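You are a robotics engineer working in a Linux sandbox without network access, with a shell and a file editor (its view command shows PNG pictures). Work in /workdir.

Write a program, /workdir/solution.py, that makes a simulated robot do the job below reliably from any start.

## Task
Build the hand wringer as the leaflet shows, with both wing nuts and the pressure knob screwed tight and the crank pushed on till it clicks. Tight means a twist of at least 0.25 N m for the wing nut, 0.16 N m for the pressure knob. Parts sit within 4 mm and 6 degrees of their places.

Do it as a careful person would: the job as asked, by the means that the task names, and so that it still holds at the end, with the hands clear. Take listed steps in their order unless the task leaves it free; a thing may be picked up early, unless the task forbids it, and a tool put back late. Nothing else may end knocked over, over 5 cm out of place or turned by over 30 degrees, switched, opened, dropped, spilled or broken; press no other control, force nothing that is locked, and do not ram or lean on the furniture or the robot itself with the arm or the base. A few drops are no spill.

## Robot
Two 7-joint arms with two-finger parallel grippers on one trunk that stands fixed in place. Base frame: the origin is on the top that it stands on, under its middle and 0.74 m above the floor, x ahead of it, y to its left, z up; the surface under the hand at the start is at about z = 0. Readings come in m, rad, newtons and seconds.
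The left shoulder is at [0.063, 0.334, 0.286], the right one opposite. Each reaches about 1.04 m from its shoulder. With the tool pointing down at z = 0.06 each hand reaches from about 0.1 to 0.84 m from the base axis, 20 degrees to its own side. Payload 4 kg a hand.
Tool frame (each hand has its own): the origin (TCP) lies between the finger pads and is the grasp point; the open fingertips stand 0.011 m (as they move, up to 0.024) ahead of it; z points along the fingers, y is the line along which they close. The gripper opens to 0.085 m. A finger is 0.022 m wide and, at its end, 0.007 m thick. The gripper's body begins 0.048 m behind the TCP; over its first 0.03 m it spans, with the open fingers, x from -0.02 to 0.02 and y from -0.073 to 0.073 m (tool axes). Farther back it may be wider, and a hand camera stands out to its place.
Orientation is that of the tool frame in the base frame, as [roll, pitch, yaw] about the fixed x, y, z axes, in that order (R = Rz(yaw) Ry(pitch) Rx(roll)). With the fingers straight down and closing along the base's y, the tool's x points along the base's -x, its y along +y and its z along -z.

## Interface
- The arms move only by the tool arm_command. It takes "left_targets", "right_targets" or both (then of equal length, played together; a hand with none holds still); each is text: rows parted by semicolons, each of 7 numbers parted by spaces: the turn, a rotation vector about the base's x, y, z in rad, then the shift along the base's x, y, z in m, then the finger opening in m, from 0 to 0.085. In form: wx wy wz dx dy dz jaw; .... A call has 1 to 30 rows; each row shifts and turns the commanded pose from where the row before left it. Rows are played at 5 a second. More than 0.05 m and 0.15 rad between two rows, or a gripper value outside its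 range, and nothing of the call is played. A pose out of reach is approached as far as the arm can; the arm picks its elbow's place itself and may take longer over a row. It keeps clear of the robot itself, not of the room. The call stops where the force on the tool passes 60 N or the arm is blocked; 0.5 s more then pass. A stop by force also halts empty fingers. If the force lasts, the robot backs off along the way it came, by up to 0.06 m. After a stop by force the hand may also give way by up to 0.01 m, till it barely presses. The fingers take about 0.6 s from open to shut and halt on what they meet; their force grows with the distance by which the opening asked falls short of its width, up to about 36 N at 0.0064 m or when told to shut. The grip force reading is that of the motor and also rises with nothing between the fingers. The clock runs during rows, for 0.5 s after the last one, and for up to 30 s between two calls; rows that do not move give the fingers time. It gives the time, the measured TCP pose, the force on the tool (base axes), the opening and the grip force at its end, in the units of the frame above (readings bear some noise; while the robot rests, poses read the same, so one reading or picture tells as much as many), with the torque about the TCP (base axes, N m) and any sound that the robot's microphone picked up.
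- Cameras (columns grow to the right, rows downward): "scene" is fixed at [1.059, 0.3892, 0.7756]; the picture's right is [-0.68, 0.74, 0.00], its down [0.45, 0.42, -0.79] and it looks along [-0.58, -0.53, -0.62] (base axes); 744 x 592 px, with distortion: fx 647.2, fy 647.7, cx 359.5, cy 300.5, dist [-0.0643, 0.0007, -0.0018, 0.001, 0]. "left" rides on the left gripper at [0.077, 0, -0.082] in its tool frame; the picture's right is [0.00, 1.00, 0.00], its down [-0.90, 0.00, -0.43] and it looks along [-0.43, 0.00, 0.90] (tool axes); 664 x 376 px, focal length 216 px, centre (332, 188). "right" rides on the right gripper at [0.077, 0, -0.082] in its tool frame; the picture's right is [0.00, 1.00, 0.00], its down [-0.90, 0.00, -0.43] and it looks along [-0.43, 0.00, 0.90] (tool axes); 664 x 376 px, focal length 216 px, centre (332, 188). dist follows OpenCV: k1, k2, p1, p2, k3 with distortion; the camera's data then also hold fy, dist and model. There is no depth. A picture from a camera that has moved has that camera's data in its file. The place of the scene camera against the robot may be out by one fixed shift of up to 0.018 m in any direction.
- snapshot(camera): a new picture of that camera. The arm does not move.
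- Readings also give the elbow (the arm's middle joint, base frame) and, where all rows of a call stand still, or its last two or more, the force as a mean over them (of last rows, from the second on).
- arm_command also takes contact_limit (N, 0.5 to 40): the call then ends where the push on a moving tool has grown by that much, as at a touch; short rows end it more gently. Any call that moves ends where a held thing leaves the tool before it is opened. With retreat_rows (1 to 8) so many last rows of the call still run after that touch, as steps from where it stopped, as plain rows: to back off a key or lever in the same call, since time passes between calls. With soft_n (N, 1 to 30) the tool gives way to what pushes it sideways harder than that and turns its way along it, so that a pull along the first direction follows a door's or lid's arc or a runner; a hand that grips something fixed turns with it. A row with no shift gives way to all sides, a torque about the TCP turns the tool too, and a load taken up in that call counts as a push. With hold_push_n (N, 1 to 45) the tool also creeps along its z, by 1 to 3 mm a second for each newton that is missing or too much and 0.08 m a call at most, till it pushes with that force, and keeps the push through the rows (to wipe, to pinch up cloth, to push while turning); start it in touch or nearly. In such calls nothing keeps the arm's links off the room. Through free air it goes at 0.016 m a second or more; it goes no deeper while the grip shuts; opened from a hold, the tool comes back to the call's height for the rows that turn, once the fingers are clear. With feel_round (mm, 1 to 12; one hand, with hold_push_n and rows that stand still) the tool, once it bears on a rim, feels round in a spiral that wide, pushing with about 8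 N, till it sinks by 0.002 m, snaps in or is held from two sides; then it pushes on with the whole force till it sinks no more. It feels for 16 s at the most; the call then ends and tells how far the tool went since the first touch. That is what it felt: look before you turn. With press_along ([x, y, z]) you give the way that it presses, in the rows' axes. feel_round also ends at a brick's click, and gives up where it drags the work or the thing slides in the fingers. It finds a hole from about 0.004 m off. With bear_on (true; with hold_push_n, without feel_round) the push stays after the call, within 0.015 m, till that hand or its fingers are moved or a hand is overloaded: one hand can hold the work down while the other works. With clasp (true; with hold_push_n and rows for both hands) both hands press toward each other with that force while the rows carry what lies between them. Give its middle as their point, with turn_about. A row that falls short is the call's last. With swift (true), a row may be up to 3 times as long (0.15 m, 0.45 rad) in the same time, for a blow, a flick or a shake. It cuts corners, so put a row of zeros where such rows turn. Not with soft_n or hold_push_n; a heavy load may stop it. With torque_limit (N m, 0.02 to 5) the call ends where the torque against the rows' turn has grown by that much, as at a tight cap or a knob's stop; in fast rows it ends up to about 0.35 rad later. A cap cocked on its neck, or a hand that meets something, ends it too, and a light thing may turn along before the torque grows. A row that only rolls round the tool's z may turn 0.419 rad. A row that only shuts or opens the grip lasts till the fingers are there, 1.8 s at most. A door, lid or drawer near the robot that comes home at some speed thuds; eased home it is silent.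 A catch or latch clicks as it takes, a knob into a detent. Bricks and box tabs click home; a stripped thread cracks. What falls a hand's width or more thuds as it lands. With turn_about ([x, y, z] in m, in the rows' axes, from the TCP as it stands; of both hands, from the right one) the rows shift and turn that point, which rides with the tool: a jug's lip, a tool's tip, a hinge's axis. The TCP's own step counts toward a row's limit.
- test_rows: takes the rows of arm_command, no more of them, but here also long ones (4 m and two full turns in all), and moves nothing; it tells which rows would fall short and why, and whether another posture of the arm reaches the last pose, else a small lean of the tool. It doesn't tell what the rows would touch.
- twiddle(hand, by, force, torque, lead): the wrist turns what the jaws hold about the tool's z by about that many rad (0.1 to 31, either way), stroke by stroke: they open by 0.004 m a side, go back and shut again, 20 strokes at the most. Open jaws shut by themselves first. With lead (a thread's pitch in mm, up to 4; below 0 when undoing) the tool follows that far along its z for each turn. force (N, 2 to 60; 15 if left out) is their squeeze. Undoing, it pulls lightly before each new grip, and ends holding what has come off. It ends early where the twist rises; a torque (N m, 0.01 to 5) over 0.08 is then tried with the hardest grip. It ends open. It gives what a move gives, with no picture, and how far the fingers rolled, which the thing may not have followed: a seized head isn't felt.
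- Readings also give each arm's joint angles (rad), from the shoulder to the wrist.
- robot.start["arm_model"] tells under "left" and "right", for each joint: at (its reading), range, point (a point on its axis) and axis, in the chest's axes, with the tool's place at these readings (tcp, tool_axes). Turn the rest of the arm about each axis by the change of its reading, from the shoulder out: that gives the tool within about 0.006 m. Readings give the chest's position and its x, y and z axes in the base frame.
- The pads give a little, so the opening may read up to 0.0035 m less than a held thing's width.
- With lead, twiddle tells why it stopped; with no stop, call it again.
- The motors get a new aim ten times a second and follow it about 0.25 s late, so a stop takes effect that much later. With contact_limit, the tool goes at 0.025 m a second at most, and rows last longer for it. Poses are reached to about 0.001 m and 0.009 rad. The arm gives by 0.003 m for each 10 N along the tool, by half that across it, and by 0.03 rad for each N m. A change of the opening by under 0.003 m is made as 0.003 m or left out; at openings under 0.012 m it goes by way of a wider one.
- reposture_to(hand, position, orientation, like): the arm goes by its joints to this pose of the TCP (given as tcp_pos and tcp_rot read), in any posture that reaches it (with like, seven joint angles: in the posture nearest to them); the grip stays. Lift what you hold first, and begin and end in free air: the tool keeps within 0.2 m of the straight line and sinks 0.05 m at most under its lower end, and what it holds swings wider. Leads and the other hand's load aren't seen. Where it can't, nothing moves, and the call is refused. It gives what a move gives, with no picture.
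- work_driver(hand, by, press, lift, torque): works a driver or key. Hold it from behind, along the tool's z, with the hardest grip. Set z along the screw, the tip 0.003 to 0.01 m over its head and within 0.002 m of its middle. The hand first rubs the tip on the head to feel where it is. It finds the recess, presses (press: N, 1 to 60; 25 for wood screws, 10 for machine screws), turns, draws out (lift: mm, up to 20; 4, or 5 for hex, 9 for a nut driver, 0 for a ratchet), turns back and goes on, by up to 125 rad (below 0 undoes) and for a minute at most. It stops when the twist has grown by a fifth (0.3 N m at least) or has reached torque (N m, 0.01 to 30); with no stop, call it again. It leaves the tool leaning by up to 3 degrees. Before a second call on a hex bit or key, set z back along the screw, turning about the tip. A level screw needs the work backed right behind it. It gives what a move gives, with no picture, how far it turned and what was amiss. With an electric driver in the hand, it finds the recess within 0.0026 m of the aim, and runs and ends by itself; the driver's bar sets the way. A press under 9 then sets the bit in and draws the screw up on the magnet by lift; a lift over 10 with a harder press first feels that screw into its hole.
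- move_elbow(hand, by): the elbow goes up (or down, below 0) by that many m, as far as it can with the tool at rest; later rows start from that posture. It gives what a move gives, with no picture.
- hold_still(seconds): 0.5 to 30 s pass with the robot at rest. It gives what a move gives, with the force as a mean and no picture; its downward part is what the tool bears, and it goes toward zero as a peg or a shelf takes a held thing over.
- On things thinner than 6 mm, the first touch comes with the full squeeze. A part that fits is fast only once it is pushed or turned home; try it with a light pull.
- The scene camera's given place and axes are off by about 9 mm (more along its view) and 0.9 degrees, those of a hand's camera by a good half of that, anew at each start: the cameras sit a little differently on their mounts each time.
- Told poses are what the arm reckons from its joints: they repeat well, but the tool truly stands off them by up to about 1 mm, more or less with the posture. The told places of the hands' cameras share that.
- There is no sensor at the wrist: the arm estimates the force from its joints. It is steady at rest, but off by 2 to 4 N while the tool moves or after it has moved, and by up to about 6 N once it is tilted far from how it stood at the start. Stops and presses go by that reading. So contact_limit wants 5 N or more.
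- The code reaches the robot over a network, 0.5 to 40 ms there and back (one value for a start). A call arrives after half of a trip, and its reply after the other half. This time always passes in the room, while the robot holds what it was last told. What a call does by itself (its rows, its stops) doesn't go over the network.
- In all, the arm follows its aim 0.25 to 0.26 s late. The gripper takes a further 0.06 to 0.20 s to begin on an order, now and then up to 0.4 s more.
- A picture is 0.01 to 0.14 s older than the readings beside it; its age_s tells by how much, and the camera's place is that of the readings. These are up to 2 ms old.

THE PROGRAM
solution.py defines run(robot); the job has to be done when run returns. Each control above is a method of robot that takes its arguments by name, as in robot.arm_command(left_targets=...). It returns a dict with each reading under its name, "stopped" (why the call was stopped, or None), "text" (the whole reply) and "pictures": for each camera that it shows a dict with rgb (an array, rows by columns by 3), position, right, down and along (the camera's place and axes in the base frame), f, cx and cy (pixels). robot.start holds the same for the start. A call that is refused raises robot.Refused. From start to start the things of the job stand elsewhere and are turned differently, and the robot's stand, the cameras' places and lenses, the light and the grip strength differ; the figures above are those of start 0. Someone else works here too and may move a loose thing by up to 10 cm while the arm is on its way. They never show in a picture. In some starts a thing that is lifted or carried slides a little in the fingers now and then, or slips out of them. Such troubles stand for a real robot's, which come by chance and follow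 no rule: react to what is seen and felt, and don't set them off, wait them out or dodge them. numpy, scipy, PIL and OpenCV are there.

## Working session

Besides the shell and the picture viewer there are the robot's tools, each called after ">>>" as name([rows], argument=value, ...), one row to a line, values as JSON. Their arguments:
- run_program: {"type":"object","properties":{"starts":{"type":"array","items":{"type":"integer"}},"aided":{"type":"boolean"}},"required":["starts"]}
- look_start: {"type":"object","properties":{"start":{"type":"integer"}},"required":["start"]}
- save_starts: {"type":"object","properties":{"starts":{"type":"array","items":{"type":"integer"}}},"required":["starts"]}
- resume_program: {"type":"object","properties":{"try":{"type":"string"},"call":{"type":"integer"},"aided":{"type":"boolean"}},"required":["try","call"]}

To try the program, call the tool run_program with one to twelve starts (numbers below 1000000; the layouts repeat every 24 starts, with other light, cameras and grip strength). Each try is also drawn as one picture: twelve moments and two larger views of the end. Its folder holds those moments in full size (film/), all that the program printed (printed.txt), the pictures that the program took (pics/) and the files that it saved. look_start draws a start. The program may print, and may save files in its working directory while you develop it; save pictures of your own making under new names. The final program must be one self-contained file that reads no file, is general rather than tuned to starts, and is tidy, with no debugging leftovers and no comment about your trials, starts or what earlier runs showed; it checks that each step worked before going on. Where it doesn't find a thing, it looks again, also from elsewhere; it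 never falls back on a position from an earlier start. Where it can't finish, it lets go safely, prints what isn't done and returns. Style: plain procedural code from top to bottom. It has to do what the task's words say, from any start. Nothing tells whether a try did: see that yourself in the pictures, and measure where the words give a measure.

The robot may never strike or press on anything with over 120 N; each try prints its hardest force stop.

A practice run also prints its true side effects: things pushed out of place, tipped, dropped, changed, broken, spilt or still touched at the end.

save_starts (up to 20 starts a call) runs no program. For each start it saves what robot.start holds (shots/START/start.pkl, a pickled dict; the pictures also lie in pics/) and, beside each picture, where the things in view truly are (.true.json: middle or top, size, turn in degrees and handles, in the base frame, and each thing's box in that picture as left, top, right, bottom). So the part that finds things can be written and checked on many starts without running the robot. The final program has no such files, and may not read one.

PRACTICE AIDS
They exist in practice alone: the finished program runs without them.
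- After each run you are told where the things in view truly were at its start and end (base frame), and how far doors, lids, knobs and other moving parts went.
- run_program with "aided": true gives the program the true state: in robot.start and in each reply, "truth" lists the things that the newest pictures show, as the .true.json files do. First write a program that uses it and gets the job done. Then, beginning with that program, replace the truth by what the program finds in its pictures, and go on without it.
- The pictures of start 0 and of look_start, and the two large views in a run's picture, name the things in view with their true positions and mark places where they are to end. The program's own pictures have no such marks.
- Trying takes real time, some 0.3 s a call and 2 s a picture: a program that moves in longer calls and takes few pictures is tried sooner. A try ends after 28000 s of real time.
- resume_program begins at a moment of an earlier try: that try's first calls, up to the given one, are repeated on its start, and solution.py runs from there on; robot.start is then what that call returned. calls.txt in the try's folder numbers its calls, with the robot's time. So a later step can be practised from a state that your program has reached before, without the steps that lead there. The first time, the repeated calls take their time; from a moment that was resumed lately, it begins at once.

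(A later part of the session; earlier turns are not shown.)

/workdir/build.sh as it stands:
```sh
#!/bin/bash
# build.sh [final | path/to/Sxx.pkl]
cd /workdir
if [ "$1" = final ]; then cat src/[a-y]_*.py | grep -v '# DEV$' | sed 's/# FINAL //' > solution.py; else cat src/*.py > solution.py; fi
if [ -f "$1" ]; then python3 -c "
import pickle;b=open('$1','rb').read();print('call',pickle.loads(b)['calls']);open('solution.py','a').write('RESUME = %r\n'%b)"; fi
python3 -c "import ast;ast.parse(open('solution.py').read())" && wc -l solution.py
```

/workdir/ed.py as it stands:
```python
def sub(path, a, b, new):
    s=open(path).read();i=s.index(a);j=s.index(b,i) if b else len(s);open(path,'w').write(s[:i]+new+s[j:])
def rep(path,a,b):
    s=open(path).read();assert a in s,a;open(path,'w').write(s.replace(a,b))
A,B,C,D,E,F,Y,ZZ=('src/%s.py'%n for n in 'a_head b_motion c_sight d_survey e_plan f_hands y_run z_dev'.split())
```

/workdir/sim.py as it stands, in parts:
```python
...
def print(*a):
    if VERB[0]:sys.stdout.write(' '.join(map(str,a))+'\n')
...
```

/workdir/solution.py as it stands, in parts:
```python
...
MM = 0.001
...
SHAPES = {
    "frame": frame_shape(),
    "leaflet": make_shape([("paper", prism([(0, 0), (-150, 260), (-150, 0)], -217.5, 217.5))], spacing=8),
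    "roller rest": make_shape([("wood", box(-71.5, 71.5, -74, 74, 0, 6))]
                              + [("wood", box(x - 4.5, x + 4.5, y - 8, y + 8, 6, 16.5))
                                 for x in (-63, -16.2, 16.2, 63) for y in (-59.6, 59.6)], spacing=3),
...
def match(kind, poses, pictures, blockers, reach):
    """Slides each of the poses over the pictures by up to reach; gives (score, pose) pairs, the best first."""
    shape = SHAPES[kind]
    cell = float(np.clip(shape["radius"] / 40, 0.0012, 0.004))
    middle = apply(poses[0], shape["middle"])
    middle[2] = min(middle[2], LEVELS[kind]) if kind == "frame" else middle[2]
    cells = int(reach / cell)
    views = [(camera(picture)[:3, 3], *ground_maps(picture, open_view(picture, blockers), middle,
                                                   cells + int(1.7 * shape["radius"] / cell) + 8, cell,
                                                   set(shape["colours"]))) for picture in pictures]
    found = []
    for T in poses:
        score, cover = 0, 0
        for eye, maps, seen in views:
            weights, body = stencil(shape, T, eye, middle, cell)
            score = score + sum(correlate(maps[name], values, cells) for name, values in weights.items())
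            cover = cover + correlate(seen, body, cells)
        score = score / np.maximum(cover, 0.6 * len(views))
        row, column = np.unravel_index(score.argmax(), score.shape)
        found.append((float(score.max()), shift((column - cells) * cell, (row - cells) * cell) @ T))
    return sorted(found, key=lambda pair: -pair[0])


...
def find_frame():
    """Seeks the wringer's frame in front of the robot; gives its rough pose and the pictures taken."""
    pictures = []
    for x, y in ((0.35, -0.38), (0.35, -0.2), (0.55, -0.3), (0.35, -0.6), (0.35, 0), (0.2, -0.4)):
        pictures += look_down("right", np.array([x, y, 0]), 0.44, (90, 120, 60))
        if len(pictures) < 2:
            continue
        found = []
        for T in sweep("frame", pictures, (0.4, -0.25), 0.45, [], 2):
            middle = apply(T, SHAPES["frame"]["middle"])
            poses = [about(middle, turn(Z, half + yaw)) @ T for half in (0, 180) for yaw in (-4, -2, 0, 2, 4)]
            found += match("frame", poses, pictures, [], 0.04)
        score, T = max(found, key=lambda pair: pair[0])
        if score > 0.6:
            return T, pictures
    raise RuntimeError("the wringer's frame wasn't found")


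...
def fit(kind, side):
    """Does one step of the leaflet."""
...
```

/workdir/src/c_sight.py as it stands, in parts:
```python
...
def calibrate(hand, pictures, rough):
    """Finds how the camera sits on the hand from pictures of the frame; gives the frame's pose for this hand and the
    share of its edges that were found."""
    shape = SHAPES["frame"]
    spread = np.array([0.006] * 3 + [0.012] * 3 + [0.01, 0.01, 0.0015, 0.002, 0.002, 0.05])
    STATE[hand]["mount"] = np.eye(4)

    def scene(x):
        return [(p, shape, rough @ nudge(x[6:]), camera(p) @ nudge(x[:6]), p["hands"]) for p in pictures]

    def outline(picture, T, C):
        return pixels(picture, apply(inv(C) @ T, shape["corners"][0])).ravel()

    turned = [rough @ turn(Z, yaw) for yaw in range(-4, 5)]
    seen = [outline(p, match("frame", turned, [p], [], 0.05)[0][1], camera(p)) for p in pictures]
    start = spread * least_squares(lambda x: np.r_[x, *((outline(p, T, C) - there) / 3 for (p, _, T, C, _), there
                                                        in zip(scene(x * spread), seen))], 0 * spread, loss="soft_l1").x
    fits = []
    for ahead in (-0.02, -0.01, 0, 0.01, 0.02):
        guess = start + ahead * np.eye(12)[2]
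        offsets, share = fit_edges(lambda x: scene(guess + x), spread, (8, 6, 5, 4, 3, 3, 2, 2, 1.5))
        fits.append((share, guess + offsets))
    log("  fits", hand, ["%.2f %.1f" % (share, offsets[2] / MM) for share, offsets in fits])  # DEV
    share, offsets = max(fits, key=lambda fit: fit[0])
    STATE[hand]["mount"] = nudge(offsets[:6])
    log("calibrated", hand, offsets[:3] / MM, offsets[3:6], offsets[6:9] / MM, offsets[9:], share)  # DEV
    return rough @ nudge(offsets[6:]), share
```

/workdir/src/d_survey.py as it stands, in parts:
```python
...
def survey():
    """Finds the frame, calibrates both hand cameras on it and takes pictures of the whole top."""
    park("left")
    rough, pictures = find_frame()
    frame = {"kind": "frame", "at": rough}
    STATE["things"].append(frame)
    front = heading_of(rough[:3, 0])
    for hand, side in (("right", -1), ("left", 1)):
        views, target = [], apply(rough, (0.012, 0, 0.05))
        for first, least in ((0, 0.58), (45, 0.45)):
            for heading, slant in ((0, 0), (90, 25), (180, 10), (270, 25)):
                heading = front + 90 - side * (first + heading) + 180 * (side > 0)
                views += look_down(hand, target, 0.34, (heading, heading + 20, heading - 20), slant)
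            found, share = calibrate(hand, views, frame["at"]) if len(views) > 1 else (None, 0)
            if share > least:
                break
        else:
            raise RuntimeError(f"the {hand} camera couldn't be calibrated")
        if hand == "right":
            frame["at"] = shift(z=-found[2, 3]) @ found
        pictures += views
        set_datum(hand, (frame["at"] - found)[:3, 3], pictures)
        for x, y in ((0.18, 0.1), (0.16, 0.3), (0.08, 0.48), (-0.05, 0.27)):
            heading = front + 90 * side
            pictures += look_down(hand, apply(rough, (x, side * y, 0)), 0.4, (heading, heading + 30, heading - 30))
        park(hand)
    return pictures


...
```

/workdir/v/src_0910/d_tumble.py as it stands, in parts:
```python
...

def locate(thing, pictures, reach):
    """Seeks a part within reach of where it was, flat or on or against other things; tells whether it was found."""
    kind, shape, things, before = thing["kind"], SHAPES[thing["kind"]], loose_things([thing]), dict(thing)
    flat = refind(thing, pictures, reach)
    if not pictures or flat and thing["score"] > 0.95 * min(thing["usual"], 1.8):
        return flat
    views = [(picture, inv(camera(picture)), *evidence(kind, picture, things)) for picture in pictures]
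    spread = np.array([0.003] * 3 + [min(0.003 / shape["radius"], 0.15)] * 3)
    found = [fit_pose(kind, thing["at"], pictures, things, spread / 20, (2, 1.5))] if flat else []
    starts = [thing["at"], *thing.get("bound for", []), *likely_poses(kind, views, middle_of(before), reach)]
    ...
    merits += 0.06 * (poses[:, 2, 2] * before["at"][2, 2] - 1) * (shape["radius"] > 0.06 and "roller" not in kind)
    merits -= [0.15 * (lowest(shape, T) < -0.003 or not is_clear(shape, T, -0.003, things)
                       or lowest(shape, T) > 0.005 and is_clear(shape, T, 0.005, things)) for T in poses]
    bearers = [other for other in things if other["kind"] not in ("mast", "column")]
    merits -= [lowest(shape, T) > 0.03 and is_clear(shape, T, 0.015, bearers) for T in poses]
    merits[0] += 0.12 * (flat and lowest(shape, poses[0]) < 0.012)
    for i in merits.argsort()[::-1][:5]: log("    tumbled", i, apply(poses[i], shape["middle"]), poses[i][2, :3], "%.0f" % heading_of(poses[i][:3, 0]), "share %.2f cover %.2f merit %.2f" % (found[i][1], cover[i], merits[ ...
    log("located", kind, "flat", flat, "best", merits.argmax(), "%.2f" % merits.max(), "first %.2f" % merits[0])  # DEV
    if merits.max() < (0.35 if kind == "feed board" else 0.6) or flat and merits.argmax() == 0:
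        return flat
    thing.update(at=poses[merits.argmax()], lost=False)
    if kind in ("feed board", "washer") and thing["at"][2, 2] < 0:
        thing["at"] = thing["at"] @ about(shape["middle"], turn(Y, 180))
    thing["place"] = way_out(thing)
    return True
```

```bash
cd /workdir && cat seg.sh; ls runs/044_start178 | grep -v "^P" | head -20; f=$(ls runs/044_start178/*.txt | grep -v "calls\|printed"); for r in 178 175; do echo == $r; grep -v "judge\|sweep" runs/044_start$r/log.txt | tac | sed '/DROP/q' | tac | cut -c1-150 | grep -v "^ *[0-9.]* *\(reposture\|arm_command\)" | head -70; done
```

```text
#!/bin/bash
# seg.sh run step [pattern]
awk -v s="$2" '/^CHECKPOINT/{p=($2==s)} p' runs/$1*/log.txt | grep -E "${3:-^PLAN|^DROP|^TROUBLE|^FATAL|^located|^refound|TRUTH|gripped|still|seated|^  left}" | cut -c1-${W:-170}
F019.png
F021.png
F023.png
F025.png
F027.png
S00.pkl
S01.pkl
S16.pkl
calls.txt
film
film.png
log.txt
pics
printed.txt
solution.py
== 178
DROP lower bearing 6.4 tilt 46 [ 0.328 -0.389  0.261] in frame [ 0.004 -0.099  0.261]
TROUBLE the lower bearing slipped out of the fingers
    right off [-0.428 -0.509  0.194] 0.2 q [-0.565  0.613 -0.124  1.475 -0.209  1.885  0.777] F [-0.9  0.8 -1.2] T [-0.14  0.08  0.  ] w 85.3
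route right [array([ 0.346, -0.402,  0.277]), array([ 0.412, -0.389,  0.226])] [ 0.412 -0.389  0.181]
    right off [0.147 0.043 0.195] 0.2 q [-0.803  0.546 -0.661  1.662  0.134  1.522  1.796] F [-1.3 -0.3  0.2] T [-0.16 -0.06  0.01] w 85.3
    right off [-0.266 -0.513  0.272] 0.1 q [-1.049  0.478 -1.234  1.873  0.496  1.15   2.775] F [-0.1 -2.2  0.5] T [ 0.13 -0.3  -0.08] w 85.3
    right off [-0.066 -0.013 -0.228] 0.2 q [-0.979  0.539 -1.154  1.957  0.579  1.03   2.698] F [-0.2 -1.9  0.7] T [ 0.13 -0.14 -0.15] w 85.3
104 snapshot {'camera': 'right'} None 
picture 28 right cam-aim [ 0.207 -0.31  -0.38 ] cam-tcp [ 0.272 -0.297 -0.153]
route right [array([ 0.412, -0.389,  0.256]), array([ 0.244, -0.389,  0.256])] [ 0.244 -0.389  0.181]
    right off [-0.266 -0.313  0.272] 0.3 q [-1.091  0.442 -1.279  1.812  0.45   1.227  2.817] F [ 0.1 -1.8  1.2] T [ 0.09 -0.06 -0.06] w 85.3
    right off [-0.169  0.023  0.151] 0.4 q [-0.709  0.126 -0.641  2.002  0.239  1.182  1.571] F [ 0.3 -0.8  1.5] T [-0.02 -0.1  -0.16] w 85.3
    right off [ 0.136  0.194 -0.342] 0.4 q [-0.319 -0.218 -0.009  2.218  0.003  1.143  0.312] F [ 1.8 -1.7  2.2] T [ 0.11  0.11 -0.17] w 85.3
    right off [-0.064  0.394 -0.342] 0.2 q [-0.318 -0.086  0.002  2.405 -0.002  0.822  0.325] F [-0.5 -1.4  2.7] T [ 0.1  -0.2  -0.16] w 85.3
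109 snapshot {'camera': 'right'} None 
picture 29 right cam-aim [-0.156 -0.004 -0.132] cam-tcp [-0.091 -0.398  0.209]
route right [array([ 0.244, -0.389,  0.181]), array([ 0.209, -0.445,  0.251])] [ 0.209 -0.445  0.251]
    right off [ 0.029 -0.096 -0.31 ] 0.3 q [-0.892 -0.124  0.058  2.384 -0.253  1.03  -0.284] F [ 1.4 -1.3 -0.7] T [0.17 0.06 0.05] w 85.3
    right off [ 0.434 -0.574 -0.1  ] 0.4 q [-1.477 -0.164  0.068  2.367 -0.52   1.23  -0.909] F [ 3.1 -0.2 -0.4] T [-0.02  0.09  0.06] w 85.3
112 snapshot {'camera': 'right'} None 
picture 30 right cam-aim [ 0.567 -0.371 -0.322] cam-tcp [ 0.133  0.202 -0.222]
route right [array([ 0.209, -0.445,  0.251]), array([ 0.328, -0.472,  0.202])] [ 0.328 -0.472  0.202]
    right off [ 0.47  -0.137 -0.099] 0.3 q [-0.843  0.414  0.003  1.868 -0.363  1.312 -0.545] F [-0.8 -0.1  0.8] T [-0.28 -0.21  0.  ] w 85.3
114 snapshot {'camera': 'right'} None 
picture 31 right cam-aim [ 0.485  0.057 -0.317] cam-tcp [ 0.015  0.194 -0.218]
route right [array([ 0.329, -0.472,  0.202]), array([ 0.411, -0.389,  0.202])] [ 0.411 -0.389  0.202]
    right off [ 0.153 -0.02   0.006] 0.2 q [-0.117  0.627  0.     1.48   0.061  1.583  0.103] F [-1.  -0.8  0.4] T [-0.1  -0.23 -0.14] w 85.3
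116 snapshot {'camera': 'right'} None 
picture 32 right cam-aim [ 0.108 -0.11  -0.297] cam-tcp [-0.045 -0.09  -0.303]
route right [array([ 0.411, -0.389,  0.202]), array([ 0.328, -0.307,  0.202])] [ 0.328 -0.307  0.202]
    right off [ 0.186 -0.216  0.017] 0.2 q [ 0.583  0.258 -0.019  2.115  0.497  1.15   0.675] F [ 0.  -1.9  1.3] T [ 0.29 -0.23 -0.05] w 85.3
118 snapshot {'camera': 'right'} None 
picture 33 right cam-aim [ 0.18  -0.268  0.301] cam-tcp [-0.007 -0.052  0.284]
    tumbled 1 [ 0.324 -0.402  0.069] [-0.003  0.077  0.997] 0 share 0.33 cover -0.75 merit -0.42
    tumbled 5 [ 0.445 -0.434  0.22 ] [ 0.958 -0.023 -0.286] -45 share 0.20 cover 0.48 merit -0.47
    tumbled 4 [ 0.448 -0.436  0.217] [-0.996  0.08  -0.04 ] 86 share 0.22 cover 0.42 merit -0.51
    tumbled 2 [ 0.423 -0.448  0.202] [-0.667  0.135 -0.733] -15 share 0.13 cover 0.44 merit -0.59
    tumbled 3 [ 0.436 -0.433  0.215] [-0.947 -0.121  0.299] -107 share 0.18 cover 0.33 merit -0.64
located lower bearing flat False best 1 -0.42 first -1.25
    right off [ 0.386 -0.016 -0.083] 0.1 q [ 0.583  0.258 -0.019  2.114  0.497  1.152  0.675] F [ 0.  -1.6  1.3] T [ 0.21 -0.22 -0.05] w 85.3
route right [array([ 0.328, -0.307,  0.202]), array([ 0.491, -0.389,  0.269])] [ 0.491 -0.389  0.269]
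    right off [ 0.291 -0.274  0.161] 0.1 q [ 0.489  0.325  0.391  1.855  0.103  1.213 -1.007] F [-0.5 -1.4  0.6] T [ 0.02 -0.17 -0.07] w 85.3
    right off [-0.439  0.085 -0.085] 0.1 q [ 0.407  0.394  0.785  1.593 -0.288  1.272 -2.716] F [ 0.3 -1.1 -0.2] T [-0.05 -0.06 -0.08] w 85.3
122 snapshot {'camera': 'right'} None 
picture 34 right cam-aim [-0.457  0.183 -0.169] cam-tcp [-0.019  0.098 -0.084]
route right [array([ 0.491, -0.389,  0.269]), array([ 0.328, -0.226,  0.269])] [ 0.328 -0.226  0.269]
    right off [-0.016  0.08   0.264] 0.2 q [ 0.457  0.002  0.093  1.988  0.002  1.155 -1.939] F [ 1.6 -2.2  1.4] T [ 0.27  0.22 -0.11] w 85.3
124 snapshot {'camera': 'right'} None 
picture 35 right cam-aim [-0.067  0.313  0.117] cam-tcp [-0.051  0.233 -0.147]
route right [array([ 0.328, -0.226,  0.269]), array([ 0.201, -0.408,  0.269])] [ 0.201 -0.408  0.269]
    right off [ 0.254  0.19  -0.601] 0.4 q [-0.096 -0.354  0.271  2.25   0.096  1.234  0.314] F [ 1.1 -0.1  1.4] T [ 0.07 -0.06  0.1 ] w 85.3
126 snapshot {'camera': 'right'} None 
picture 36 right cam-aim [-0.012  0.241 -0.255] cam-tcp [-0.267  0.051  0.345]
route right [array([ 0.201, -0.408,  0.268]), array([ 0.328, -0.552,  0.269])] [ 0.328 -0.552  0.269]
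    right off [-0.04   0.066 -0.078] 0.2 q [-0.632  0.14   0.07   1.834 -0.009  1.168  2.278] F [-0.6 -1.3  0.5] T [-0.03 -0.2   0.21] w 85.3
128 snapshot {'camera': 'right'} None 
picture 37 right cam-aim [-0.132  0.036  0.334] cam-tcp [-0.092 -0.03   0.411]
    tumbled 2 [ 0.337 -0.33   0.008] [-0.115  0.797  0.593] 24 share 0.28 cover 0.25 merit 0.38
    tumbled 9 [ 0.329 -0.319  0.016] [0.993 0.015 0.113] -58 share 0.30 cover 0.22 merit 0.37
    tumbled 4 [ 0.33  -0.317  0.014] [0.984 0.157 0.087] -105 share 0.25 cover 0.26 merit 0.36
    tumbled 5 [ 0.34  -0.322  0.003] [-0.681 -0.723 -0.113] 101 share 0.25 cover 0.26 merit 0.36
    tumbled 6 [ 0.331 -0.322  0.003] [ 0.051  0.864 -0.501] -169 share 0.23 cover 0.27 merit 0.35
located lower bearing flat False best 2 0.38 first -1.30
route right [array([ 0.328, -0.552,  0.269]), array([ 0.279, -0.535,  0.36 ])] [ 0.279 -0.535  0.36 ]
    right off [ 0.74  -0.145  0.117] 0.2 q [-0.62   0.056  0.12   1.772 -0.007  1.312  0.742] F [ 0.3 -0.7  0.5] T [-0.11  0.07 -0.12] w 85.3
    right off [-0.03   0.569 -0.224] 0.1 q [-0.597 -0.033  0.15   1.719  0.007  1.456 -0.824] F [ 1.1 -2.4  0.3] T [ 0.03  0.01 -0.07] w 85.3
    left off [ 0.038 -0.116 -0.088] 0.2 q [-0.553 -0.03   0.182  1.717  0.007  1.45  -0.836] F [ 0.8 -0.4 -0.1] T [ 0.29 -0.06 -0.11] w 85.3
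route left [array([0.283, 0.534, 0.36 ]), array([ 0.382, -0.187,  0.307])] [ 0.382 -0.187  0.307]
    left off [-0.316 -0.473 -0.368] 0.3 q [ 0.218  0.386  0.089  1.183 -0.002  1.569  0.656] F [-0.4  0.5  0.5] T [-0.01 -0.08  0.04] w 85.3
    left off [-0.441  0.155 -0.136] 0.3 q [ 0.991  0.792 -0.058  0.668  0.04   1.686  2.117] F [ 0.5  0.2 -0.2] T [-0.1   0.06 -0.04] w 85.3
== 175
DROP lower roller 8.8 tilt 0 [ 0.34  -0.348  0.233] in frame [ 0.065 -0.108  0.233]
TROUBLE the lower roller slipped out of the fingers
    right off [ 0.323 -0.315 -0.237] 0.2 q [-0.044  0.286  0.164  1.792 -0.126  1.44  -0.532] F [2.7 0.4 1.5] T [ 0.16  0.21 -0.1 ] w 85.1
route right [array([ 0.344, -0.349,  0.249]), array([ 0.424, -0.348,  0.181])] [ 0.424 -0.348  0.181]
    right off [ 0.128 -0.376  0.106] 0.2 q [ 0.635  0.374  0.906  1.981 -0.356  0.955 -2.695] F [-1.6  2.1  0.4] T [-0.22 -0.21 -0.11] w 85.1
254 snapshot {'camera': 'right'} None 
picture 56 right cam-aim [-0.027 -0.262  0.528] cam-tcp [-0.155  0.114  0.422]
route right [array([ 0.424, -0.348,  0.226]), array([ 0.256, -0.348,  0.256])] [ 0.256 -0.348  0.181]
    right off [-0.772 -0.176  0.306] 0.1 q [ 0.695  0.297  0.951  1.902 -0.271  1.079 -2.777] F [-0.2  1.8  1.6] T [-0.12 -0.11 -0.07] w 85.1
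    right off [-0.606  0.205 -0.35 ] 0.2 q [ 0.438  0.031  0.616  2.066 -0.134  1.114 -1.342] F [ 2.   0.8 -0.5] T [-0.06  0.29 -0.02] w 85.1
    right off [-0.041  0.245 -0.435] 0.1 q [-0.096 -0.213  0.     2.215 -0.002  1.14   0.096] F [1.  0.1 2.1] T [ 0.09  0.16 -0.18] w 85.1
    right off [-0.641  0.045 -0.035] 0.1 q [-0.096 -0.08   0.     2.4    0.     0.824  0.098] F [0.7 1.6 2.5] T [-0.01 -0.02  0.03] w 85.1
259 snapshot {'camera': 'right'} None 
picture 57 right cam-aim [-1.002 -0.047  0.052] cam-tcp [-0.36  -0.092  0.087]
route right [array([ 0.256, -0.348,  0.226]), array([ 0.22 , -0.404,  0.251])] [ 0.22  -0.404  0.251]
    right off [-0.541  0.345  0.265] 0.2 q [-0.094 -0.175  0.     2.292 -0.002  1.021  0.094] F [0.5 2.7 0.8] T [-0.13  0.01 -0.19] w 85.1
    right off [ 0.697 -0.174  0.391] 0.1 q [-0.562 -0.234  0.148  2.363 -0.25   1.089 -0.531] F [1.2 1.1 2. ] T [-0.1   0.2  -0.14] w 85.1
    right off [-0.027 -0.07  -0.338] 0.3 q [-1.028 -0.323  0.311  2.454 -0.487  1.148 -1.148] F [0.5 1.1 1.7] T [-0.14  0.23 -0.17] w 85.1
263 snapshot {'camera': 'right'} None 
picture 58 right cam-aim [-0.048  0.363 -0.328] cam-tcp [-0.021  0.433  0.01 ]
route right [array([ 0.22 , -0.404,  0.251]), array([ 0.34 , -0.431,  0.202])] [ 0.34  -0.431  0.202]
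    right off [ 0.21   0.321 -0.439] 0.2 q [-0.744  0.368  0.012  1.944 -0.414  1.253 -0.595] F [0.1 1.6 1.3] T [-0.13  0.05 -0.09] w 85.1
265 snapshot {'camera': 'right'} None 
picture 59 right cam-aim [ 0.237  0.355 -0.516] cam-tcp [ 0.027  0.034 -0.077]
route right [array([ 0.34 , -0.431,  0.202]), array([ 0.422, -0.348,  0.202])] [ 0.422 -0.348  0.202]
    right off [ 0.264  0.482 -0.394] 0.2 q [-0.033  0.644 -0.002  1.447  0.021  1.6    0.028] F [2.9 0.4 0.6] T [0.01 0.14 0.  ] w 85.1
267 snapshot {'camera': 'right'} None 
picture 60 right cam-aim [ 0.227  0.702 -0.473] cam-tcp [-0.037  0.22  -0.079]
route right [array([ 0.423, -0.348,  0.202]), array([ 0.34 , -0.265,  0.202])] [ 0.34  -0.265  0.202]
    right off [0.078 0.275 0.064] 0.2 q [ 0.656  0.325 -0.028  2.012  0.459  1.213  0.641] F [ 2.2 -1.2  0.9] T [ 0.41  0.08 -0.18] w 85.1
269 snapshot {'camera': 'right'} None 
picture 61 right cam-aim [ 0.218 -0.135  0.758] cam-tcp [ 0.14  -0.41   0.694]
    tumbled 5 [ 0.467 -0.25   0.021] [-0.665  0.006 -0.747] -101 share 0.44 cover 0.17 merit 0.46
    tumbled 7 [ 0.493 -0.256  0.021] [0.607 0.092 0.79 ] 75 share 0.29 cover 0.11 merit 0.25
    tumbled 8 [ 0.467 -0.247  0.014] [0.963 0.112 0.246] 59 share 0.30 cover 0.08 merit 0.23
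    tumbled 2 [ 0.465 -0.394  0.234] [ 0.55  -0.162 -0.819] 45 share 0.22 cover 0.19 merit -0.74
    tumbled 6 [ 0.42  -0.372  0.237] [-0.972 -0.234 -0.019] 121 share 0.25 cover 0.15 merit -0.75
located lower roller flat False best 5 0.46 first -1.30
    right off [ 0.178  0.075 -0.036] 0.2 q [ 0.654  0.326 -0.026  2.011  0.457  1.213  0.639] F [ 2.3 -1.2  0.8] T [ 0.38  0.14 -0.19] w 85.1
route right [array([ 0.34 , -0.266,  0.202]), array([ 0.503, -0.348,  0.269])] [ 0.503 -0.348  0.269]
    right off [ 0.12   0.378 -0.047] 0.1 q [-0.014  0.442 -0.52   1.752  0.457  1.279  1.702] F [0.2 0.6 1. ] T [-0.03  0.01 -0.07] w 85.1
    right off [0.219 0.116 0.1  ] 0.3 q [-0.667  0.541 -1.007  1.52   0.466  1.337  2.754] F [ 1.1  0.4 -1. ] T [ 0.05  0.14 -0.1 ] w 85.1
273 snapshot {'camera': 'right'} None 
picture 62 right cam-aim [ 0.433 -0.069  0.454] cam-tcp [ 0.214 -0.186  0.354]
route right [array([ 0.503, -0.348,  0.269]), array([ 0.34 , -0.185,  0.269])] [ 0.34  -0.185  0.269]
    right off [ 0.14  -0.393  0.011] 0.0 q [-0.244  0.401 -0.623  1.623  0.307  1.279  1.166] F [1.1 1.2 1.4] T [ 0.06  0.14 -0.08] w 85.1
    right off [-0.357 -0.17  -0.135] 0.3 q [ 0.094  0.241 -0.34   1.768  0.162  1.223 -0.447] F [ 1.   1.3 -0.7] T [-0.1   0.14 -0.14] w 85.1
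    right off [ 0.109 -0.064 -0.064] 0.3 q [ 0.424  0.068 -0.056  1.916  0.007  1.157 -2.047] F [0.6 0.9 0.7] T [-0.03 -0.05 -0.19] w 85.1
277 snapshot {'camera': 'right'} None 
picture 63 right cam-aim [-0.127 -0.312 -0.144] cam-tcp [-0.236 -0.248 -0.079]
route right [array([ 0.34 , -0.185,  0.269]), array([ 0.216, -0.356,  0.269])] [ 0.216 -0.356  0.269]
    right off [-0.521 -0.498  0.393] 0.3 q [ 0.173 -0.358  0.218  2.251  0.082  1.237  0.005] F [0.2 1.1 0.3] T [ 0.02  0.15 -0.05] w 85.1
279 snapshot {'camera': 'right'} None 
picture 64 right cam-aim [-0.759 -0.358  0.365] cam-tcp [-0.238  0.14  -0.028]
route right [array([ 0.216, -0.356,  0.269]), array([ 0.34 , -0.511,  0.269])] [ 0.34  -0.511  0.269]
    right off [ 0.043 -0.046  0.202] 0.2 q [-0.548  0.106  0.028  1.874  0.     1.159  2.145] F [-0.3  0.6  1.6] T [-0.06 -0.15 -0.08] w 85.1
281 snapshot {'camera': 'right'} None 
picture 65 right cam-aim [ 0.059 -0.046  0.032] cam-tcp [ 0.015 -0.    -0.17 ]
    tumbled 9 [ 0.448 -0.246  0.02 ] [-0.282  0.069  0.957] 82 share 0.41 cover 0.07 merit 0.33
    tumbled 7 [ 0.492 -0.255  0.02 ] [-0.695  0.061 -0.716] -103 share 0.37 cover 0.06 merit 0.28
    tumbled 2 [ 0.375 -0.226  0.003] [-0.592 -0.311 -0.744] -93 share 0.32 cover 0.08 merit 0.25
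    tumbled 3 [ 0.496 -0.256  0.017] [-0.531  0.11  -0.84 ] -104 share 0.31 cover 0.09 merit 0.25
    tumbled 13 [ 0.513 -0.258  0.016] [-0.533 -0.093  0.841] -103 share 0.33 cover 0.06 merit 0.24
located lower roller flat False best 9 0.33 first -1.55
route right [array([ 0.34 , -0.511,  0.269]), array([ 0.285, -0.528,  0.36 ])] [ 0.285 -0.528  0.36 ]
    right off [ 0.272 -0.108 -0.294] 0.2 q [-0.503  0.04   0.148  1.792 -0.007  1.311  0.656] F [-0.4  0.5  0.8] T [ 0.15 -0.2  -0.11] w 85.1
    right off [-0.237  0.102  0.165] 0.2 q [-0.524 -0.037  0.192  1.721  0.005  1.457 -0.853] F [-0.5 -0.1 -0.1] T [ 0.15 -0.21 -0.17] w 85.1
    left off [ 0.288 -0.002  0.193] 0.1 q [-0.471 -0.028  0.262  1.71   0.009  1.459 -0.838] F [-0.2 -1.5 -1.1] T [ 0.39 -0.11 -0.07] w 85.1
route left [array([0.283, 0.535, 0.36 ]), array([ 0.437, -0.184,  0.307])] [ 0.437 -0.184  0.307]
    left off [ 0.082 -0.416 -0.348] 0.3 q [ 0.229  0.454  0.145  1.04  -0.003  1.649 -1.662] F [-1.2  0.8 -0.8] T [-0.07 -0.1   0.02] w 85.1
```

```bash
cd /workdir && python3 - <<'EOF'
from ed import *
T='src/d_tumble.py'
rep(T,'''def locate(thing, pictures, reach):
    """Seeks a part within reach of where it was, flat or on or against other things; tells whether it was found."""''','''def locate(thing, pictures, reach, least=0.6):
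    """Seeks a part within reach of where it was, flat or on or against other things; tells whether it was found with
    at least this merit."""''')
rep(T,'''    if merits.max() < (0.35 if kind == "feed board" else 0.6) or flat and merits.argmax() == 0:''','''    if merits.max() < (min(least, 0.35) if kind == "feed board" else least) or flat and merits.argmax() == 0:''')
EOF
grep -n "locate(" src/*.py; cat res.py; sed -n '/^def resume/,/^def [a-z_]*drop/p' src/z_dev.py | cut -c1-220 | head -40
```

```text
src/d_tumble.py:120:def locate(thing, pictures, reach, least=0.6):
src/f_hands.py:451:            if not locate(thing, pictures, reach):
src/f_hands.py:455:            if not locate(thing, closer, 0.04):
# res.py RUN:CHECKPOINT:FIRST:LAST[:flag] ... embeds several checkpoints in the dev build
import sys,os,pickle,glob,re
os.system('./build.sh >/dev/null');R={}
for a in sys.argv[1:]:
    run,cp,first,last,*flags=a.split(':')
    S=pickle.load(open(glob.glob(f'runs/{run}*/S%02d.pkl'%int(cp))[0],'rb'))
    m=[l.split() for l in open(glob.glob(f'runs/{run}*/log.txt')[0]) if l.startswith(f'CHECKPOINT {int(cp)} ')][0]
    S.update(step=int(first),last=int(last),mishaps=[],drop=None)
    for t in S['things']:
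        t.pop('baffling',None)
        if t['kind']=='roller rest':t.setdefault('usual',1.2)
    for f in flags:
        if f.startswith('lost='):
            [t for t in S['things'] if t['kind']==f[5:].replace('_',' ') and not t.get('fitted')][0]['lost']=True
        else:S[f.replace('_',' ')]=True
    R[float(m[5])]=pickle.dumps(S);print(run,'call',S['calls'],'clock',m[5])
open('solution.py','a').write('RESUME = %r\n'%R)
def resume(robot):  # DEV
    if RESUME: STATE.update(pickle.loads(RESUME[min(RESUME, key=lambda clock: abs(clock - robot.start["clock"]))]))  # DEV
    return bool(RESUME)  # DEV
def dev_step(step, undone):  # DEV
    number = STEPS.index(step)  # DEV
    if STATE.get("last", 99) >= number >= max(STATE.get("step", 0), FIRST):  # DEV
        checkpoint(number); dev_plan_drop(number); STATE["began"] = STATE["reading"]["clock"]  # DEV
        try: fit(*step)  # DEV
        except RuntimeError as trouble:  # DEV
            log("FATAL", trouble)  # DEV
            if number in (1, 2, 3, 4, 8) or number < 9 and not DROPS: raise  # DEV
            print("FATAL", trouble); [put_aside(h) for h in HANDS]; return True  # DEV
    undone.remove(step)  # DEV
    return True  # DEV
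FIRST = 0  # DEV
DROPS = False  # DEV
def dev_plan_drop(number):  # DEV
```

```bash
cd /workdir && python3 - <<'EOF'
from ed import *
rep(F,'''            if not locate(thing, pictures, reach):
''','''            if not locate(thing, pictures, reach, 0.6 if aside < 0.1 else 0.3):
''')
EOF
grep -h "^CHECKPOINT" runs/044_start17[58]/log.txt; python3 res.py 044_start178:16:1:1:lost=lower_bearing 044_start175:16:3:3:lost=lower_roller
```

```text
CHECKPOINT 0 calls 46 clock 110.6 cpu 54
CHECKPOINT 1 calls 74 clock 199.7 cpu 60
CHECKPOINT 2 calls 131 clock 342.4 cpu 78
CHECKPOINT 3 calls 235 clock 599.4 cpu 163
CHECKPOINT 16 calls 298 clock 793.2 cpu 206
CHECKPOINT 0 calls 44 clock 98.3 cpu 55
CHECKPOINT 1 calls 78 clock 187.6 cpu 62
CHECKPOINT 16 calls 144 clock 396.4 cpu 124
044_start178 call 144 clock 396.4
044_start175 call 298 clock 793.2
```

>>> resume_program(try="044_start178", call=144, aided=true)

```text
start 178: the program ran to its end; ended at 813 s after 137 calls; force stops 0; side effects: none; picture: runs/046_start178/film.png
truly, at the start (base frame, m): drip pan middle [0.39, 0.227, 0.011], turned 44.0 degrees; lower bearing middle [0.559, -0.659, 0.013], turned -77.0 degrees; upper bearing middle [0.542, -0.376, 0.013], turned 171.0 degrees; lower bearing middle [0.453, -0.416, 0.013], turned 22.0 degrees; upper bearing middle [0.534, -0.479, 0.013], turned -59.0 degrees; lower roller middle [0.318, -0.54, 0.026], turned 95.0 degrees; upper roller middle [0.343, -0.618, 0.026], turned 95.0 degrees; leaf spring middle [0.277, 0.06, 0.01], turned 175.0 degrees; top bar middle [0.282, -0.796, 0.01], turned -148.0 degrees; wringer washer middle [0.535, -0.238, 0.017], turned 96.0 degrees; wringer washer middle [0.529, -0.184, 0.017], turned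 96.0 degrees; feed board middle [0.328, -0.01, 0.006], turned 178.0 degrees; wing nut middle [0.455, -0.282, 0.011], turned -86.0 degrees; wing nut middle [0.456, -0.12, 0.011], turned 94.0 degrees; pressure knob middle [0.31, -0.062, 0.017], turned -121.0 degrees; wringer crank middle [0.579, -0.017, 0.012], turned -46.0 degrees
truly, at the end (base frame, m): drip pan middle [0.326, -0.289, 0.027], turned -90.0 degrees; lower bearing middle [0.559, -0.659, 0.013], turned -77.0 degrees; upper bearing middle [0.542, -0.376, 0.013], turned 171.0 degrees; lower bearing middle [0.325, -0.402, 0.069], turned 89.0 degrees; upper bearing middle [0.534, -0.479, 0.013], turned -59.0 degrees; lower roller middle [0.318, -0.54, 0.026], turned 95.0 degrees; upper roller middle [0.343, -0.618, 0.026], turned 95.0 degrees; leaf spring middle [0.277, 0.06, 0.01], turned 175.0 degrees; top bar middle [0.282, -0.796, 0.01], turned -148.0 degrees; wringer washer middle [0.535, -0.238, 0.017], turned 96.0 degrees; wringer washer middle [0.529, -0.184, 0.017], turned 96.0 degrees; feed board middle [0.328, -0.01, 0.006], turned 178.0 degrees; wing nut middle [0.455, -0.282, 0.011], turned -86.0 degrees; wing nut middle [0.456, -0.12, 0.011], turned 94.0 degrees; pressure knob middle [0.31, -0.062, 0.017], turned -121.0 degrees; wringer crank middle [0.579, -0.017, 0.012], turned -46.0 degrees
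The wringer is built.
```

>>> resume_program(try="044_start175", call=298, aided=true)

```text
start 175: the program ran to its end; ended at 958 s after 60 calls; force stops 0; side effects: none; picture: runs/047_start175/film.png
truly, at the start (base frame, m): drip pan middle [0.308, 0.268, 0.011], turned -89.0 degrees; lower bearing middle [0.151, -0.333, 0.013], turned 174.0 degrees; upper bearing middle [0.46, -0.369, 0.013], turned 94.0 degrees; lower bearing middle [0.402, -0.157, 0.013], turned -172.0 degrees; upper bearing middle [0.455, -0.273, 0.013], turned -21.0 degrees; lower roller middle [0.354, -0.495, 0.026], turned 95.0 degrees; upper roller middle [0.379, -0.573, 0.026], turned 95.0 degrees; leaf spring middle [0.248, 0.111, 0.01], turned -176.0 degrees; top bar middle [0.331, -0.761, 0.01], turned 111.0 degrees; wringer washer middle [0.505, -0.176, 0.017], turned 96.0 degrees; wringer washer middle [0.5, -0.123, 0.017], turned 96.0 degrees; feed board middle [0.3, -0.021, 0.006], turned -21.0 degrees; wing nut middle [0.501, 0.034, 0.011], turned -99.0 degrees; wing nut middle [0.517, -0.277, 0.011], turned 91.0 degrees; pressure knob middle [0.394, 0.023, 0.017], turned 61.0 degrees; wringer crank middle [0.471, 0.192, 0.012], turned 177.0 degrees
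truly, at the end (base frame, m): drip pan middle [0.276, -0.243, 0.027], turned 90.0 degrees; lower bearing middle [0.276, -0.128, 0.069], turned -90.0 degrees; upper bearing middle [0.513, -0.379, 0.019], turned 119.0 degrees; lower bearing middle [0.276, -0.352, 0.069], turned -90.0 degrees; upper bearing middle [0.455, -0.214, 0.015], turned 78.0 degrees; lower roller middle [0.275, -0.222, 0.078], turned 0.0 degrees; upper roller middle [0.379, -0.573, 0.026], turned 95.0 degrees; leaf spring middle [0.248, 0.111, 0.01], turned -176.0 degrees; top bar middle [0.331, -0.761, 0.01], turned 111.0 degrees; wringer washer middle [0.506, -0.174, 0.017], turned 96.0 degrees; wringer washer middle [0.5, -0.12, 0.017], turned 96.0 degrees; feed board middle [0.3, -0.021, 0.006], turned -21.0 degrees; wing nut middle [0.501, 0.034, 0.011], turned -99.0 degrees; wing nut middle [0.524, -0.234, 0.011], turned -178.0 degrees; pressure knob middle [0.394, 0.023, 0.017], turned 61.0 degrees; wringer crank middle [0.471, 0.192, 0.012], turned 177.0 degrees
The wringer is built.
```

```bash
cd /workdir && for r in 046 047; do echo == $r; grep -E "^PLAN|^TROUBLE|^FATAL|^located|^refound|seated|TRUTH" runs/${r}_*/log.txt | cut -c1-150 | head -24; done; python3 - <<'EOF'
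from dev import *
np.set_printoptions(precision=1,suppress=True,linewidth=200)
for k in('lower roller','upper roller','lower bearing'):
    print(k,[(np.round(l/MM,1).tolist(),np.round(h/MM,1).tolist()) for l,h in SHAPES[k]['bounds']][:5])
EOF
grep -n "^SEATS" -A16 src/e_plan.py | cut -c1-150; ./build.sh >/dev/null; sed -i 's/((0, 0.58), (45, 0.45))/((0, 0.99), (45, 0.45))/' solution.py; echo "FIRST = 99" >> solution.py; grep -c "(0, 0.99)" solution.py
```

```text
== 046
located lower bearing flat False best 1 -0.16 first -1.19
located lower bearing flat False best 6 0.57 first -1.43
located lower bearing flat False best 2 0.32 first 0.30
located lower bearing flat False best 2 0.46 first -1.54
located lower bearing flat False best 2 0.68 first 0.22
refound wing nut 1.81 moved [-0.792  0.358  0.946] 1.7 low 0.2
refound lower roller 1.69 moved [-0.309 -0.226  0.642] 0.2 low 6.5
refound upper bearing 2.07 moved [-0.327 -0.341  0.363] 1.3 low -0.7
refound upper roller 1.87 moved [ 0.557  0.282 -0.156] 180.0 low 5.8
refound feed board 2.00 moved [ 0.113  0.495 -0.17 ] 0.0 low -0.5
located lower bearing flat False best 3 0.92 first 0.20
located lower bearing flat False best 2 0.94 first 0.93
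  TRUTH 68 est-true [-0.148  0.036 -0.398] yaw 126.9 -143.0 tilt 0 true in frame [  3.754 -27.899  32.99 ]
refound wing nut 1.93 moved [ 0.653  0.227 -0.403] 0.3 low -1.1
refound upper bearing 2.18 moved [ 0.959  0.435 -0.273] 1.5 low -1.4
refound upper roller 1.55 moved [ 0.86  -0.316 -0.385] 0.0 low 5.6
PLAN lower bearing [('right', 0.3, 0.0), ('right', 0.3, 0.0)] rough [ 0.245  0.277 -0.929] [-4.511 -5.1   30.12 ] [ 0.181 -0.1    0.001]
  TRUTH 70 est-true [-0.57   0.513 -0.461] yaw 126.4 -143.0 tilt 0 true in frame [  3.754 -27.899  32.99 ]
PLAN lower bearing [('right', 0.9, 0.0), ('right', 3.0, 0.028)]  [ 0.  0. -1.] [ 6.     0.    35.743] 
refound lower bearing 1.79 moved [ 0.323  0.175 -1.01 ] 0.6 low -0.8
  TRUTH 72 est-true [-0.677  0.175 -0.19 ] yaw 172.4 -98.0 tilt 0 true in frame [-142.92   190.322   12.998]
  TRUTH 74 est-true [-1.181  0.401 -1.155] yaw 179.9 90.0 tilt 0 true in frame [   0.537 -112.963  186.95 ]
  TRUTH 76 est-true [ 0.028 -0.326  0.161] yaw -180.0 89.0 tilt 0 true in frame [   0.611 -111.91    68.95 ]
  seated lower bearing [-0.644  0.114  0.511] 0.1 0.46
== 047
located lower roller flat False best 2 0.72 first -1.11
located lower roller flat False best 0 0.71 first 0.71
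  TRUTH 80 est-true [-0.575  0.114 -0.398] yaw 80.4 -101.0 tilt 91 true in frame [201.375 -11.972  20.871]
refound wing nut 2.19 moved [ 6.774 42.771 -0.323] 89.6 low -0.9
refound upper bearing 2.20 moved [-19.844  68.235   1.878] 129.4 low -0.4
refound washer 1.67 moved [-0.042  2.098 -0.061] 0.9 low 15.5
refound upper bearing 2.13 moved [53.96  -9.705  6.917] 92.8 low -0.7
refound washer 1.70 moved [0.338 1.735 0.031] 0.3 low 15.6
refound feed board 1.72 moved [-0.304  0.899 -0.576] 0.1 low -1.1
PLAN lower roller [('right', 0.5, 0.0), ('right', 0.6, 0.0)]  [ 0.  0. -1.] [ 0.    25.    15.642] 
  TRUTH 82 est-true [-0.902 -0.167 -0.304] yaw 80.4 -101.0 tilt 91 true in frame [201.375 -11.972  20.871]
  TRUTH 84 est-true [-0.653 -0.492 -0.199] yaw 0.4 0.0 tilt 90 true in frame [  0.52   16.19  181.024]
  TRUTH 86 est-true [-0.404 -1.218  0.399] yaw 0.0 0.0 tilt 90 true in frame [ 0.467 18.343 78.027]
  seated lower roller [-0.518  0.625  1.033] 0.4 0.79
lower roller [([-20.0, -93.0, -20.0], [20.0, 93.0, 20.0]), ([-11.0, -95.5, -11.0], [11.0, -92.0, 11.0]), ([-6.0, -130.0, -6.0], [6.0, -95.0, 6.0]), ([-11.0, 92.0, -11.0], [11.0, 95.5, 11.0]), ([-6.0, 95.0, -6.0], [6.0, 163.0, 6.0])]
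upper roller [([-20.0, -93.0, -20.0], [20.0, 93.0, 20.0]), ([-11.0, -95.5, -11.0], [11.0, -92.0, 11.0]), ([-6.0, -130.0, -6.0], [6.0, -95.0, 6.0]), ([-11.0, 92.0, -11.0], [11.0, 95.5, 11.0]), ([-6.0, 95.0, -6.0], [6.0, 130.0, 6.0])]
lower bearing [([-6.3, -14.8, 0.0], [6.3, 14.8, 14.5]), ([6.3, 9.9, 0.0], [18.5, 14.8, 26.0]), ([6.3, -14.8, 0.0], [18.5, -9.9, 26.0]), ([-18.5, 9.9, 0.0], [-6.3, 14.8, 26.0]), ([-18.5, -14.8, 0.0], [-6.3, -9.9, 26.0])]
380:SEATS = {"drip pan": (0, 0, 15.1, 173, 0), "lower bearing": (0, 112.1, 55.6, 173, 40),
381-         "lower roller": (0, 0, 77.3, 182, 0), "upper roller": (0, 0, 117.2, 182, 0),
382-         "upper bearing": (0, 112.1, 111.8, 173, 24), "leaf spring": (0, 0, 137.8, 173, 0),
383-         "top bar": (0, 0, 164.7, 201, 0), "washer": (-19, 112, 176.7, 202, 8), "wing nut": (-19, 112, 179.2, 202, 0),
384-         "pressure knob": (0, 0, 161, 193, 0), "feed board": (56, 0, 80.7, 104, 0), "crank": None}
385-# How far above its seat a nut or knob may first meet its thread, and the twist up to which it is turned.
386-THREADS = {"wing nut": (0.0105, 0.55), "pressure knob": (0.012, 0.45)}
387-
388-
389-def goal_of(kind, side):
390-    """The place of a part in the wringer."""
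391-    frame = all_of("frame")[0]
392-    if kind == "crank":
393-        roller = all_of("lower roller")[0]
394-        T = pose(apply(roller["at"], (0, 0.148, 0)), frame["at"][:3, :3])
395-        swung = [(0.5 * bool(a) + abs(a) / 90, T @ turn(Y, a)) for a in (0, 30, -30, 45, -45, 65, -65, 90, -90)]
396-        return place_at(T, 0.025, T[:3, 1], use="", others=swung, on=[frame, roller])
1
```

>>> run_program(starts=[182], aided=true)

```text
start 182: the program ran to its end; ended at 191 s after 65 calls; force stops 0; side effects: none; picture: runs/048_start182/film.png
truly, at the start (base frame, m): drip pan middle [0.264, 0.207, 0.011], turned 6.0 degrees; lower bearing middle [0.314, -0.059, 0.013], turned 84.0 degrees; upper bearing middle [0.523, -0.32, 0.013], turned -172.0 degrees; lower bearing middle [0.489, 0.018, 0.013], turned -90.0 degrees; upper bearing middle [0.408, -0.398, 0.013], turned 129.0 degrees; lower roller middle [0.361, -0.488, 0.026], turned 89.0 degrees; upper roller middle [0.377, -0.569, 0.026], turned 89.0 degrees; leaf spring middle [0.345, 0.104, 0.01], turned -178.0 degrees; top bar middle [0.347, -0.695, 0.01], turned -4.0 degrees; wringer washer middle [0.508, -0.245, 0.017], turned 96.0 degrees; wringer washer middle [0.502, -0.191, 0.017], turned 96.0 degrees; feed board middle [0.258, 0.031, 0.006], turned -173.0 degrees; wing nut middle [0.427, -0.14, 0.011], turned 86.0 degrees; wing nut middle [0.408, -0.045, 0.011], turned -125.0 degrees; pressure knob middle [0.205, -0.017, 0.017], turned 126.0 degrees; wringer crank middle [0.406, -0.269, 0.012], turned 112.0 degrees
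truly, at the end (base frame, m): drip pan middle [0.264, 0.207, 0.011], turned 6.0 degrees; lower bearing middle [0.314, -0.059, 0.013], turned 84.0 degrees; upper bearing middle [0.523, -0.32, 0.013], turned -172.0 degrees; lower bearing middle [0.489, 0.018, 0.013], turned -90.0 degrees; upper bearing middle [0.408, -0.398, 0.013], turned 129.0 degrees; lower roller middle [0.361, -0.488, 0.026], turned 89.0 degrees; upper roller middle [0.377, -0.569, 0.026], turned 89.0 degrees; leaf spring middle [0.345, 0.104, 0.01], turned -178.0 degrees; top bar middle [0.347, -0.695, 0.01], turned -4.0 degrees; wringer washer middle [0.508, -0.245, 0.017], turned 96.0 degrees; wringer washer middle [0.502, -0.191, 0.017], turned 96.0 degrees; feed board middle [0.258, 0.031, 0.006], turned -173.0 degrees; wing nut middle [0.427, -0.14, 0.011], turned 86.0 degrees; wing nut middle [0.408, -0.045, 0.011], turned -125.0 degrees; pressure knob middle [0.205, -0.017, 0.017], turned 126.0 degrees; wringer crank middle [0.406, -0.269, 0.012], turned 112.0 degrees
The wringer is built.
```

```bash
cd /workdir && grep -E "fits|calibrated|TROUBLE|FATAL" runs/048_start182/log.txt | cut -c1-170; ./build.sh final && python3 lint.py solution.py; grep -n "DROPS\|# DEV\|truth\|open(\|FIRST\|0\.99)" solution.py; md5sum solution.py; cp solution.py v/final_b.py; diff v/final_0910.py solution.py
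```

```text
  fits right ['0.66 -10.6', '0.66 -10.6', '0.66 -10.5', '0.43 -3.7', '0.31 19.2']
calibrated right [  7.608  -0.504 -10.511] [-0.003 -0.003 -0.001] [-8.911  0.933 -0.571] [ 0.002 -0.002 -0.004] 0.6596175185894783
  fits right ['0.64 -10.4', '0.64 -10.3', '0.64 -10.3', '0.64 -10.3', '0.28 9.9']
calibrated right [  7.492  -0.766 -10.301] [-0.004 -0.001 -0.004] [-8.943  0.852 -0.741] [ 0.002 -0.002 -0.001] 0.6409443490237348
  fits left ['0.79 -25.8', '0.79 -25.8', '0.53 -15.6', '0.40 0.6', '0.34 16.2']
calibrated left [  2.802  -2.067 -25.753] [-0.001 -0.002  0.002] [-0.957 -0.491  0.968] [-0.001  0.001  0.001] 0.7897812564172919
  fits left ['0.79 -25.1', '0.79 -25.1', '0.79 -25.0', '0.43 -8.8', '0.38 8.5']
calibrated left [  2.875  -2.334 -25.122] [-0.001 -0.003  0.004] [-1.095 -0.519  0.442] [-0.002  0.002 -0.002] 0.7904209577460538
2453 solution.py
shadows calibrate ['fits', 'fit']
2453 lines; over 120: 0 over 130: 0
LEFTOVER 619 # Means and spreads of log(red / green), log(blue / green) and log(green), each less that of the wooden top.
LEFTOVER 638     red, green, blue = cv2.split(np.log(rgb + 10))
725:    seen = cv2.erode(np.float32((flat[..., 3] > 0.99) & ahead), np.ones((3, 3)))
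374ab772d02c0c8d6f12bc85475c0099  solution.py
973,974c973,978
<     offsets, share = fit_edges(lambda x: scene(start + x), spread, (8, 6, 5, 4, 3, 3, 2, 2, 1.5))
<     offsets += start
---
>     fits = []
>     for ahead in (-0.02, -0.01, 0, 0.01, 0.02):
>         guess = start + ahead * np.eye(12)[2]
>         offsets, share = fit_edges(lambda x: scene(guess + x), spread, (8, 6, 5, 4, 3, 3, 2, 2, 1.5))
>         fits.append((share, guess + offsets))
>     share, offsets = max(fits, key=lambda fit: fit[0])
1049,1054c1053,1061
<         views = []
<         for heading, slant in ((0, 0), (90, 25), (180, 10), (270, 25)):
<             heading = front + 90 - side * heading + 180 * (side > 0)
<             views += look_down(hand, apply(rough, (0.012, 0, 0.05)), 0.34, (heading, heading + 20, heading - 20), slant)
<         found, share = calibrate(hand, views, frame["at"])
<         if share < 0.45:
---
>         views, target = [], apply(rough, (0.012, 0, 0.05))
>         for first, least in ((0, 0.58), (45, 0.45)):
>             for heading, slant in ((0, 0), (90, 25), (180, 10), (270, 25)):
>                 heading = front + 90 - side * (first + heading) + 180 * (side > 0)
>                 views += look_down(hand, target, 0.34, (heading, heading + 20, heading - 20), slant)
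>             found, share = calibrate(hand, views, frame["at"]) if len(views) > 1 else (None, 0)
>             if share > least:
>                 break
>         else:
1406,1407c1413,1415
< def locate(thing, pictures, reach):
<     """Seeks a part within reach of where it was, flat or on or against other things; tells whether it was found."""
---
> def locate(thing, pictures, reach, least=0.6):
>     """Seeks a part within reach of where it was, flat or on or against other things; tells whether it was found with
>     at least this merit."""
1431c1439
<     if merits.max() < (0.35 if kind == "feed board" else 0.6) or flat and merits.argmax() == 0:
---
>     if merits.max() < (min(least, 0.35) if kind == "feed board" else least) or flat and merits.argmax() == 0:
2274c2282
<             if not locate(thing, pictures, reach):
---
>             if not locate(thing, pictures, reach, 0.6 if aside < 0.1 else 0.3):
```

```bash
cd /workdir && python3 - <<'EOF'
from ed import *
rep(C,'    fits = []\n    for ahead','    found = []\n    for ahead')
rep(C,'fits.append((share, guess + offsets))','found.append((share, guess + offsets))')
rep(C,'for share, offsets in fits])','for share, offsets in found])')
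rep(C,'max(fits, key=lambda fit: fit[0])','max(found, key=lambda pair: pair[0])')
EOF
python3 t64.py 045_start182 | grep calibrated; ./build.sh final && python3 lint.py solution.py; md5sum solution.py; cp solution.py v/final_b.py
```

```text
calibrated right [  7.698  -0.679 -10.77 ] [-0.004 -0.003 -0.001] [-8.923  0.906 -0.376] [ 0.002 -0.002 -0.005] 0.6545648601662443
calibrated left [  2.966  -2.622 -24.733] [-0.001 -0.003  0.004] [-0.82  -0.524 -0.176] [-0.001  0.001  0.003] 0.7977770169706849
2453 solution.py
2453 lines; over 120: 0 over 130: 0
LEFTOVER 619 # Means and spreads of log(red / green), log(blue / green) and log(green), each less that of the wooden top.
LEFTOVER 638     red, green, blue = cv2.split(np.log(rgb + 10))
9931f99452c601313031b8a288129358  solution.py
```

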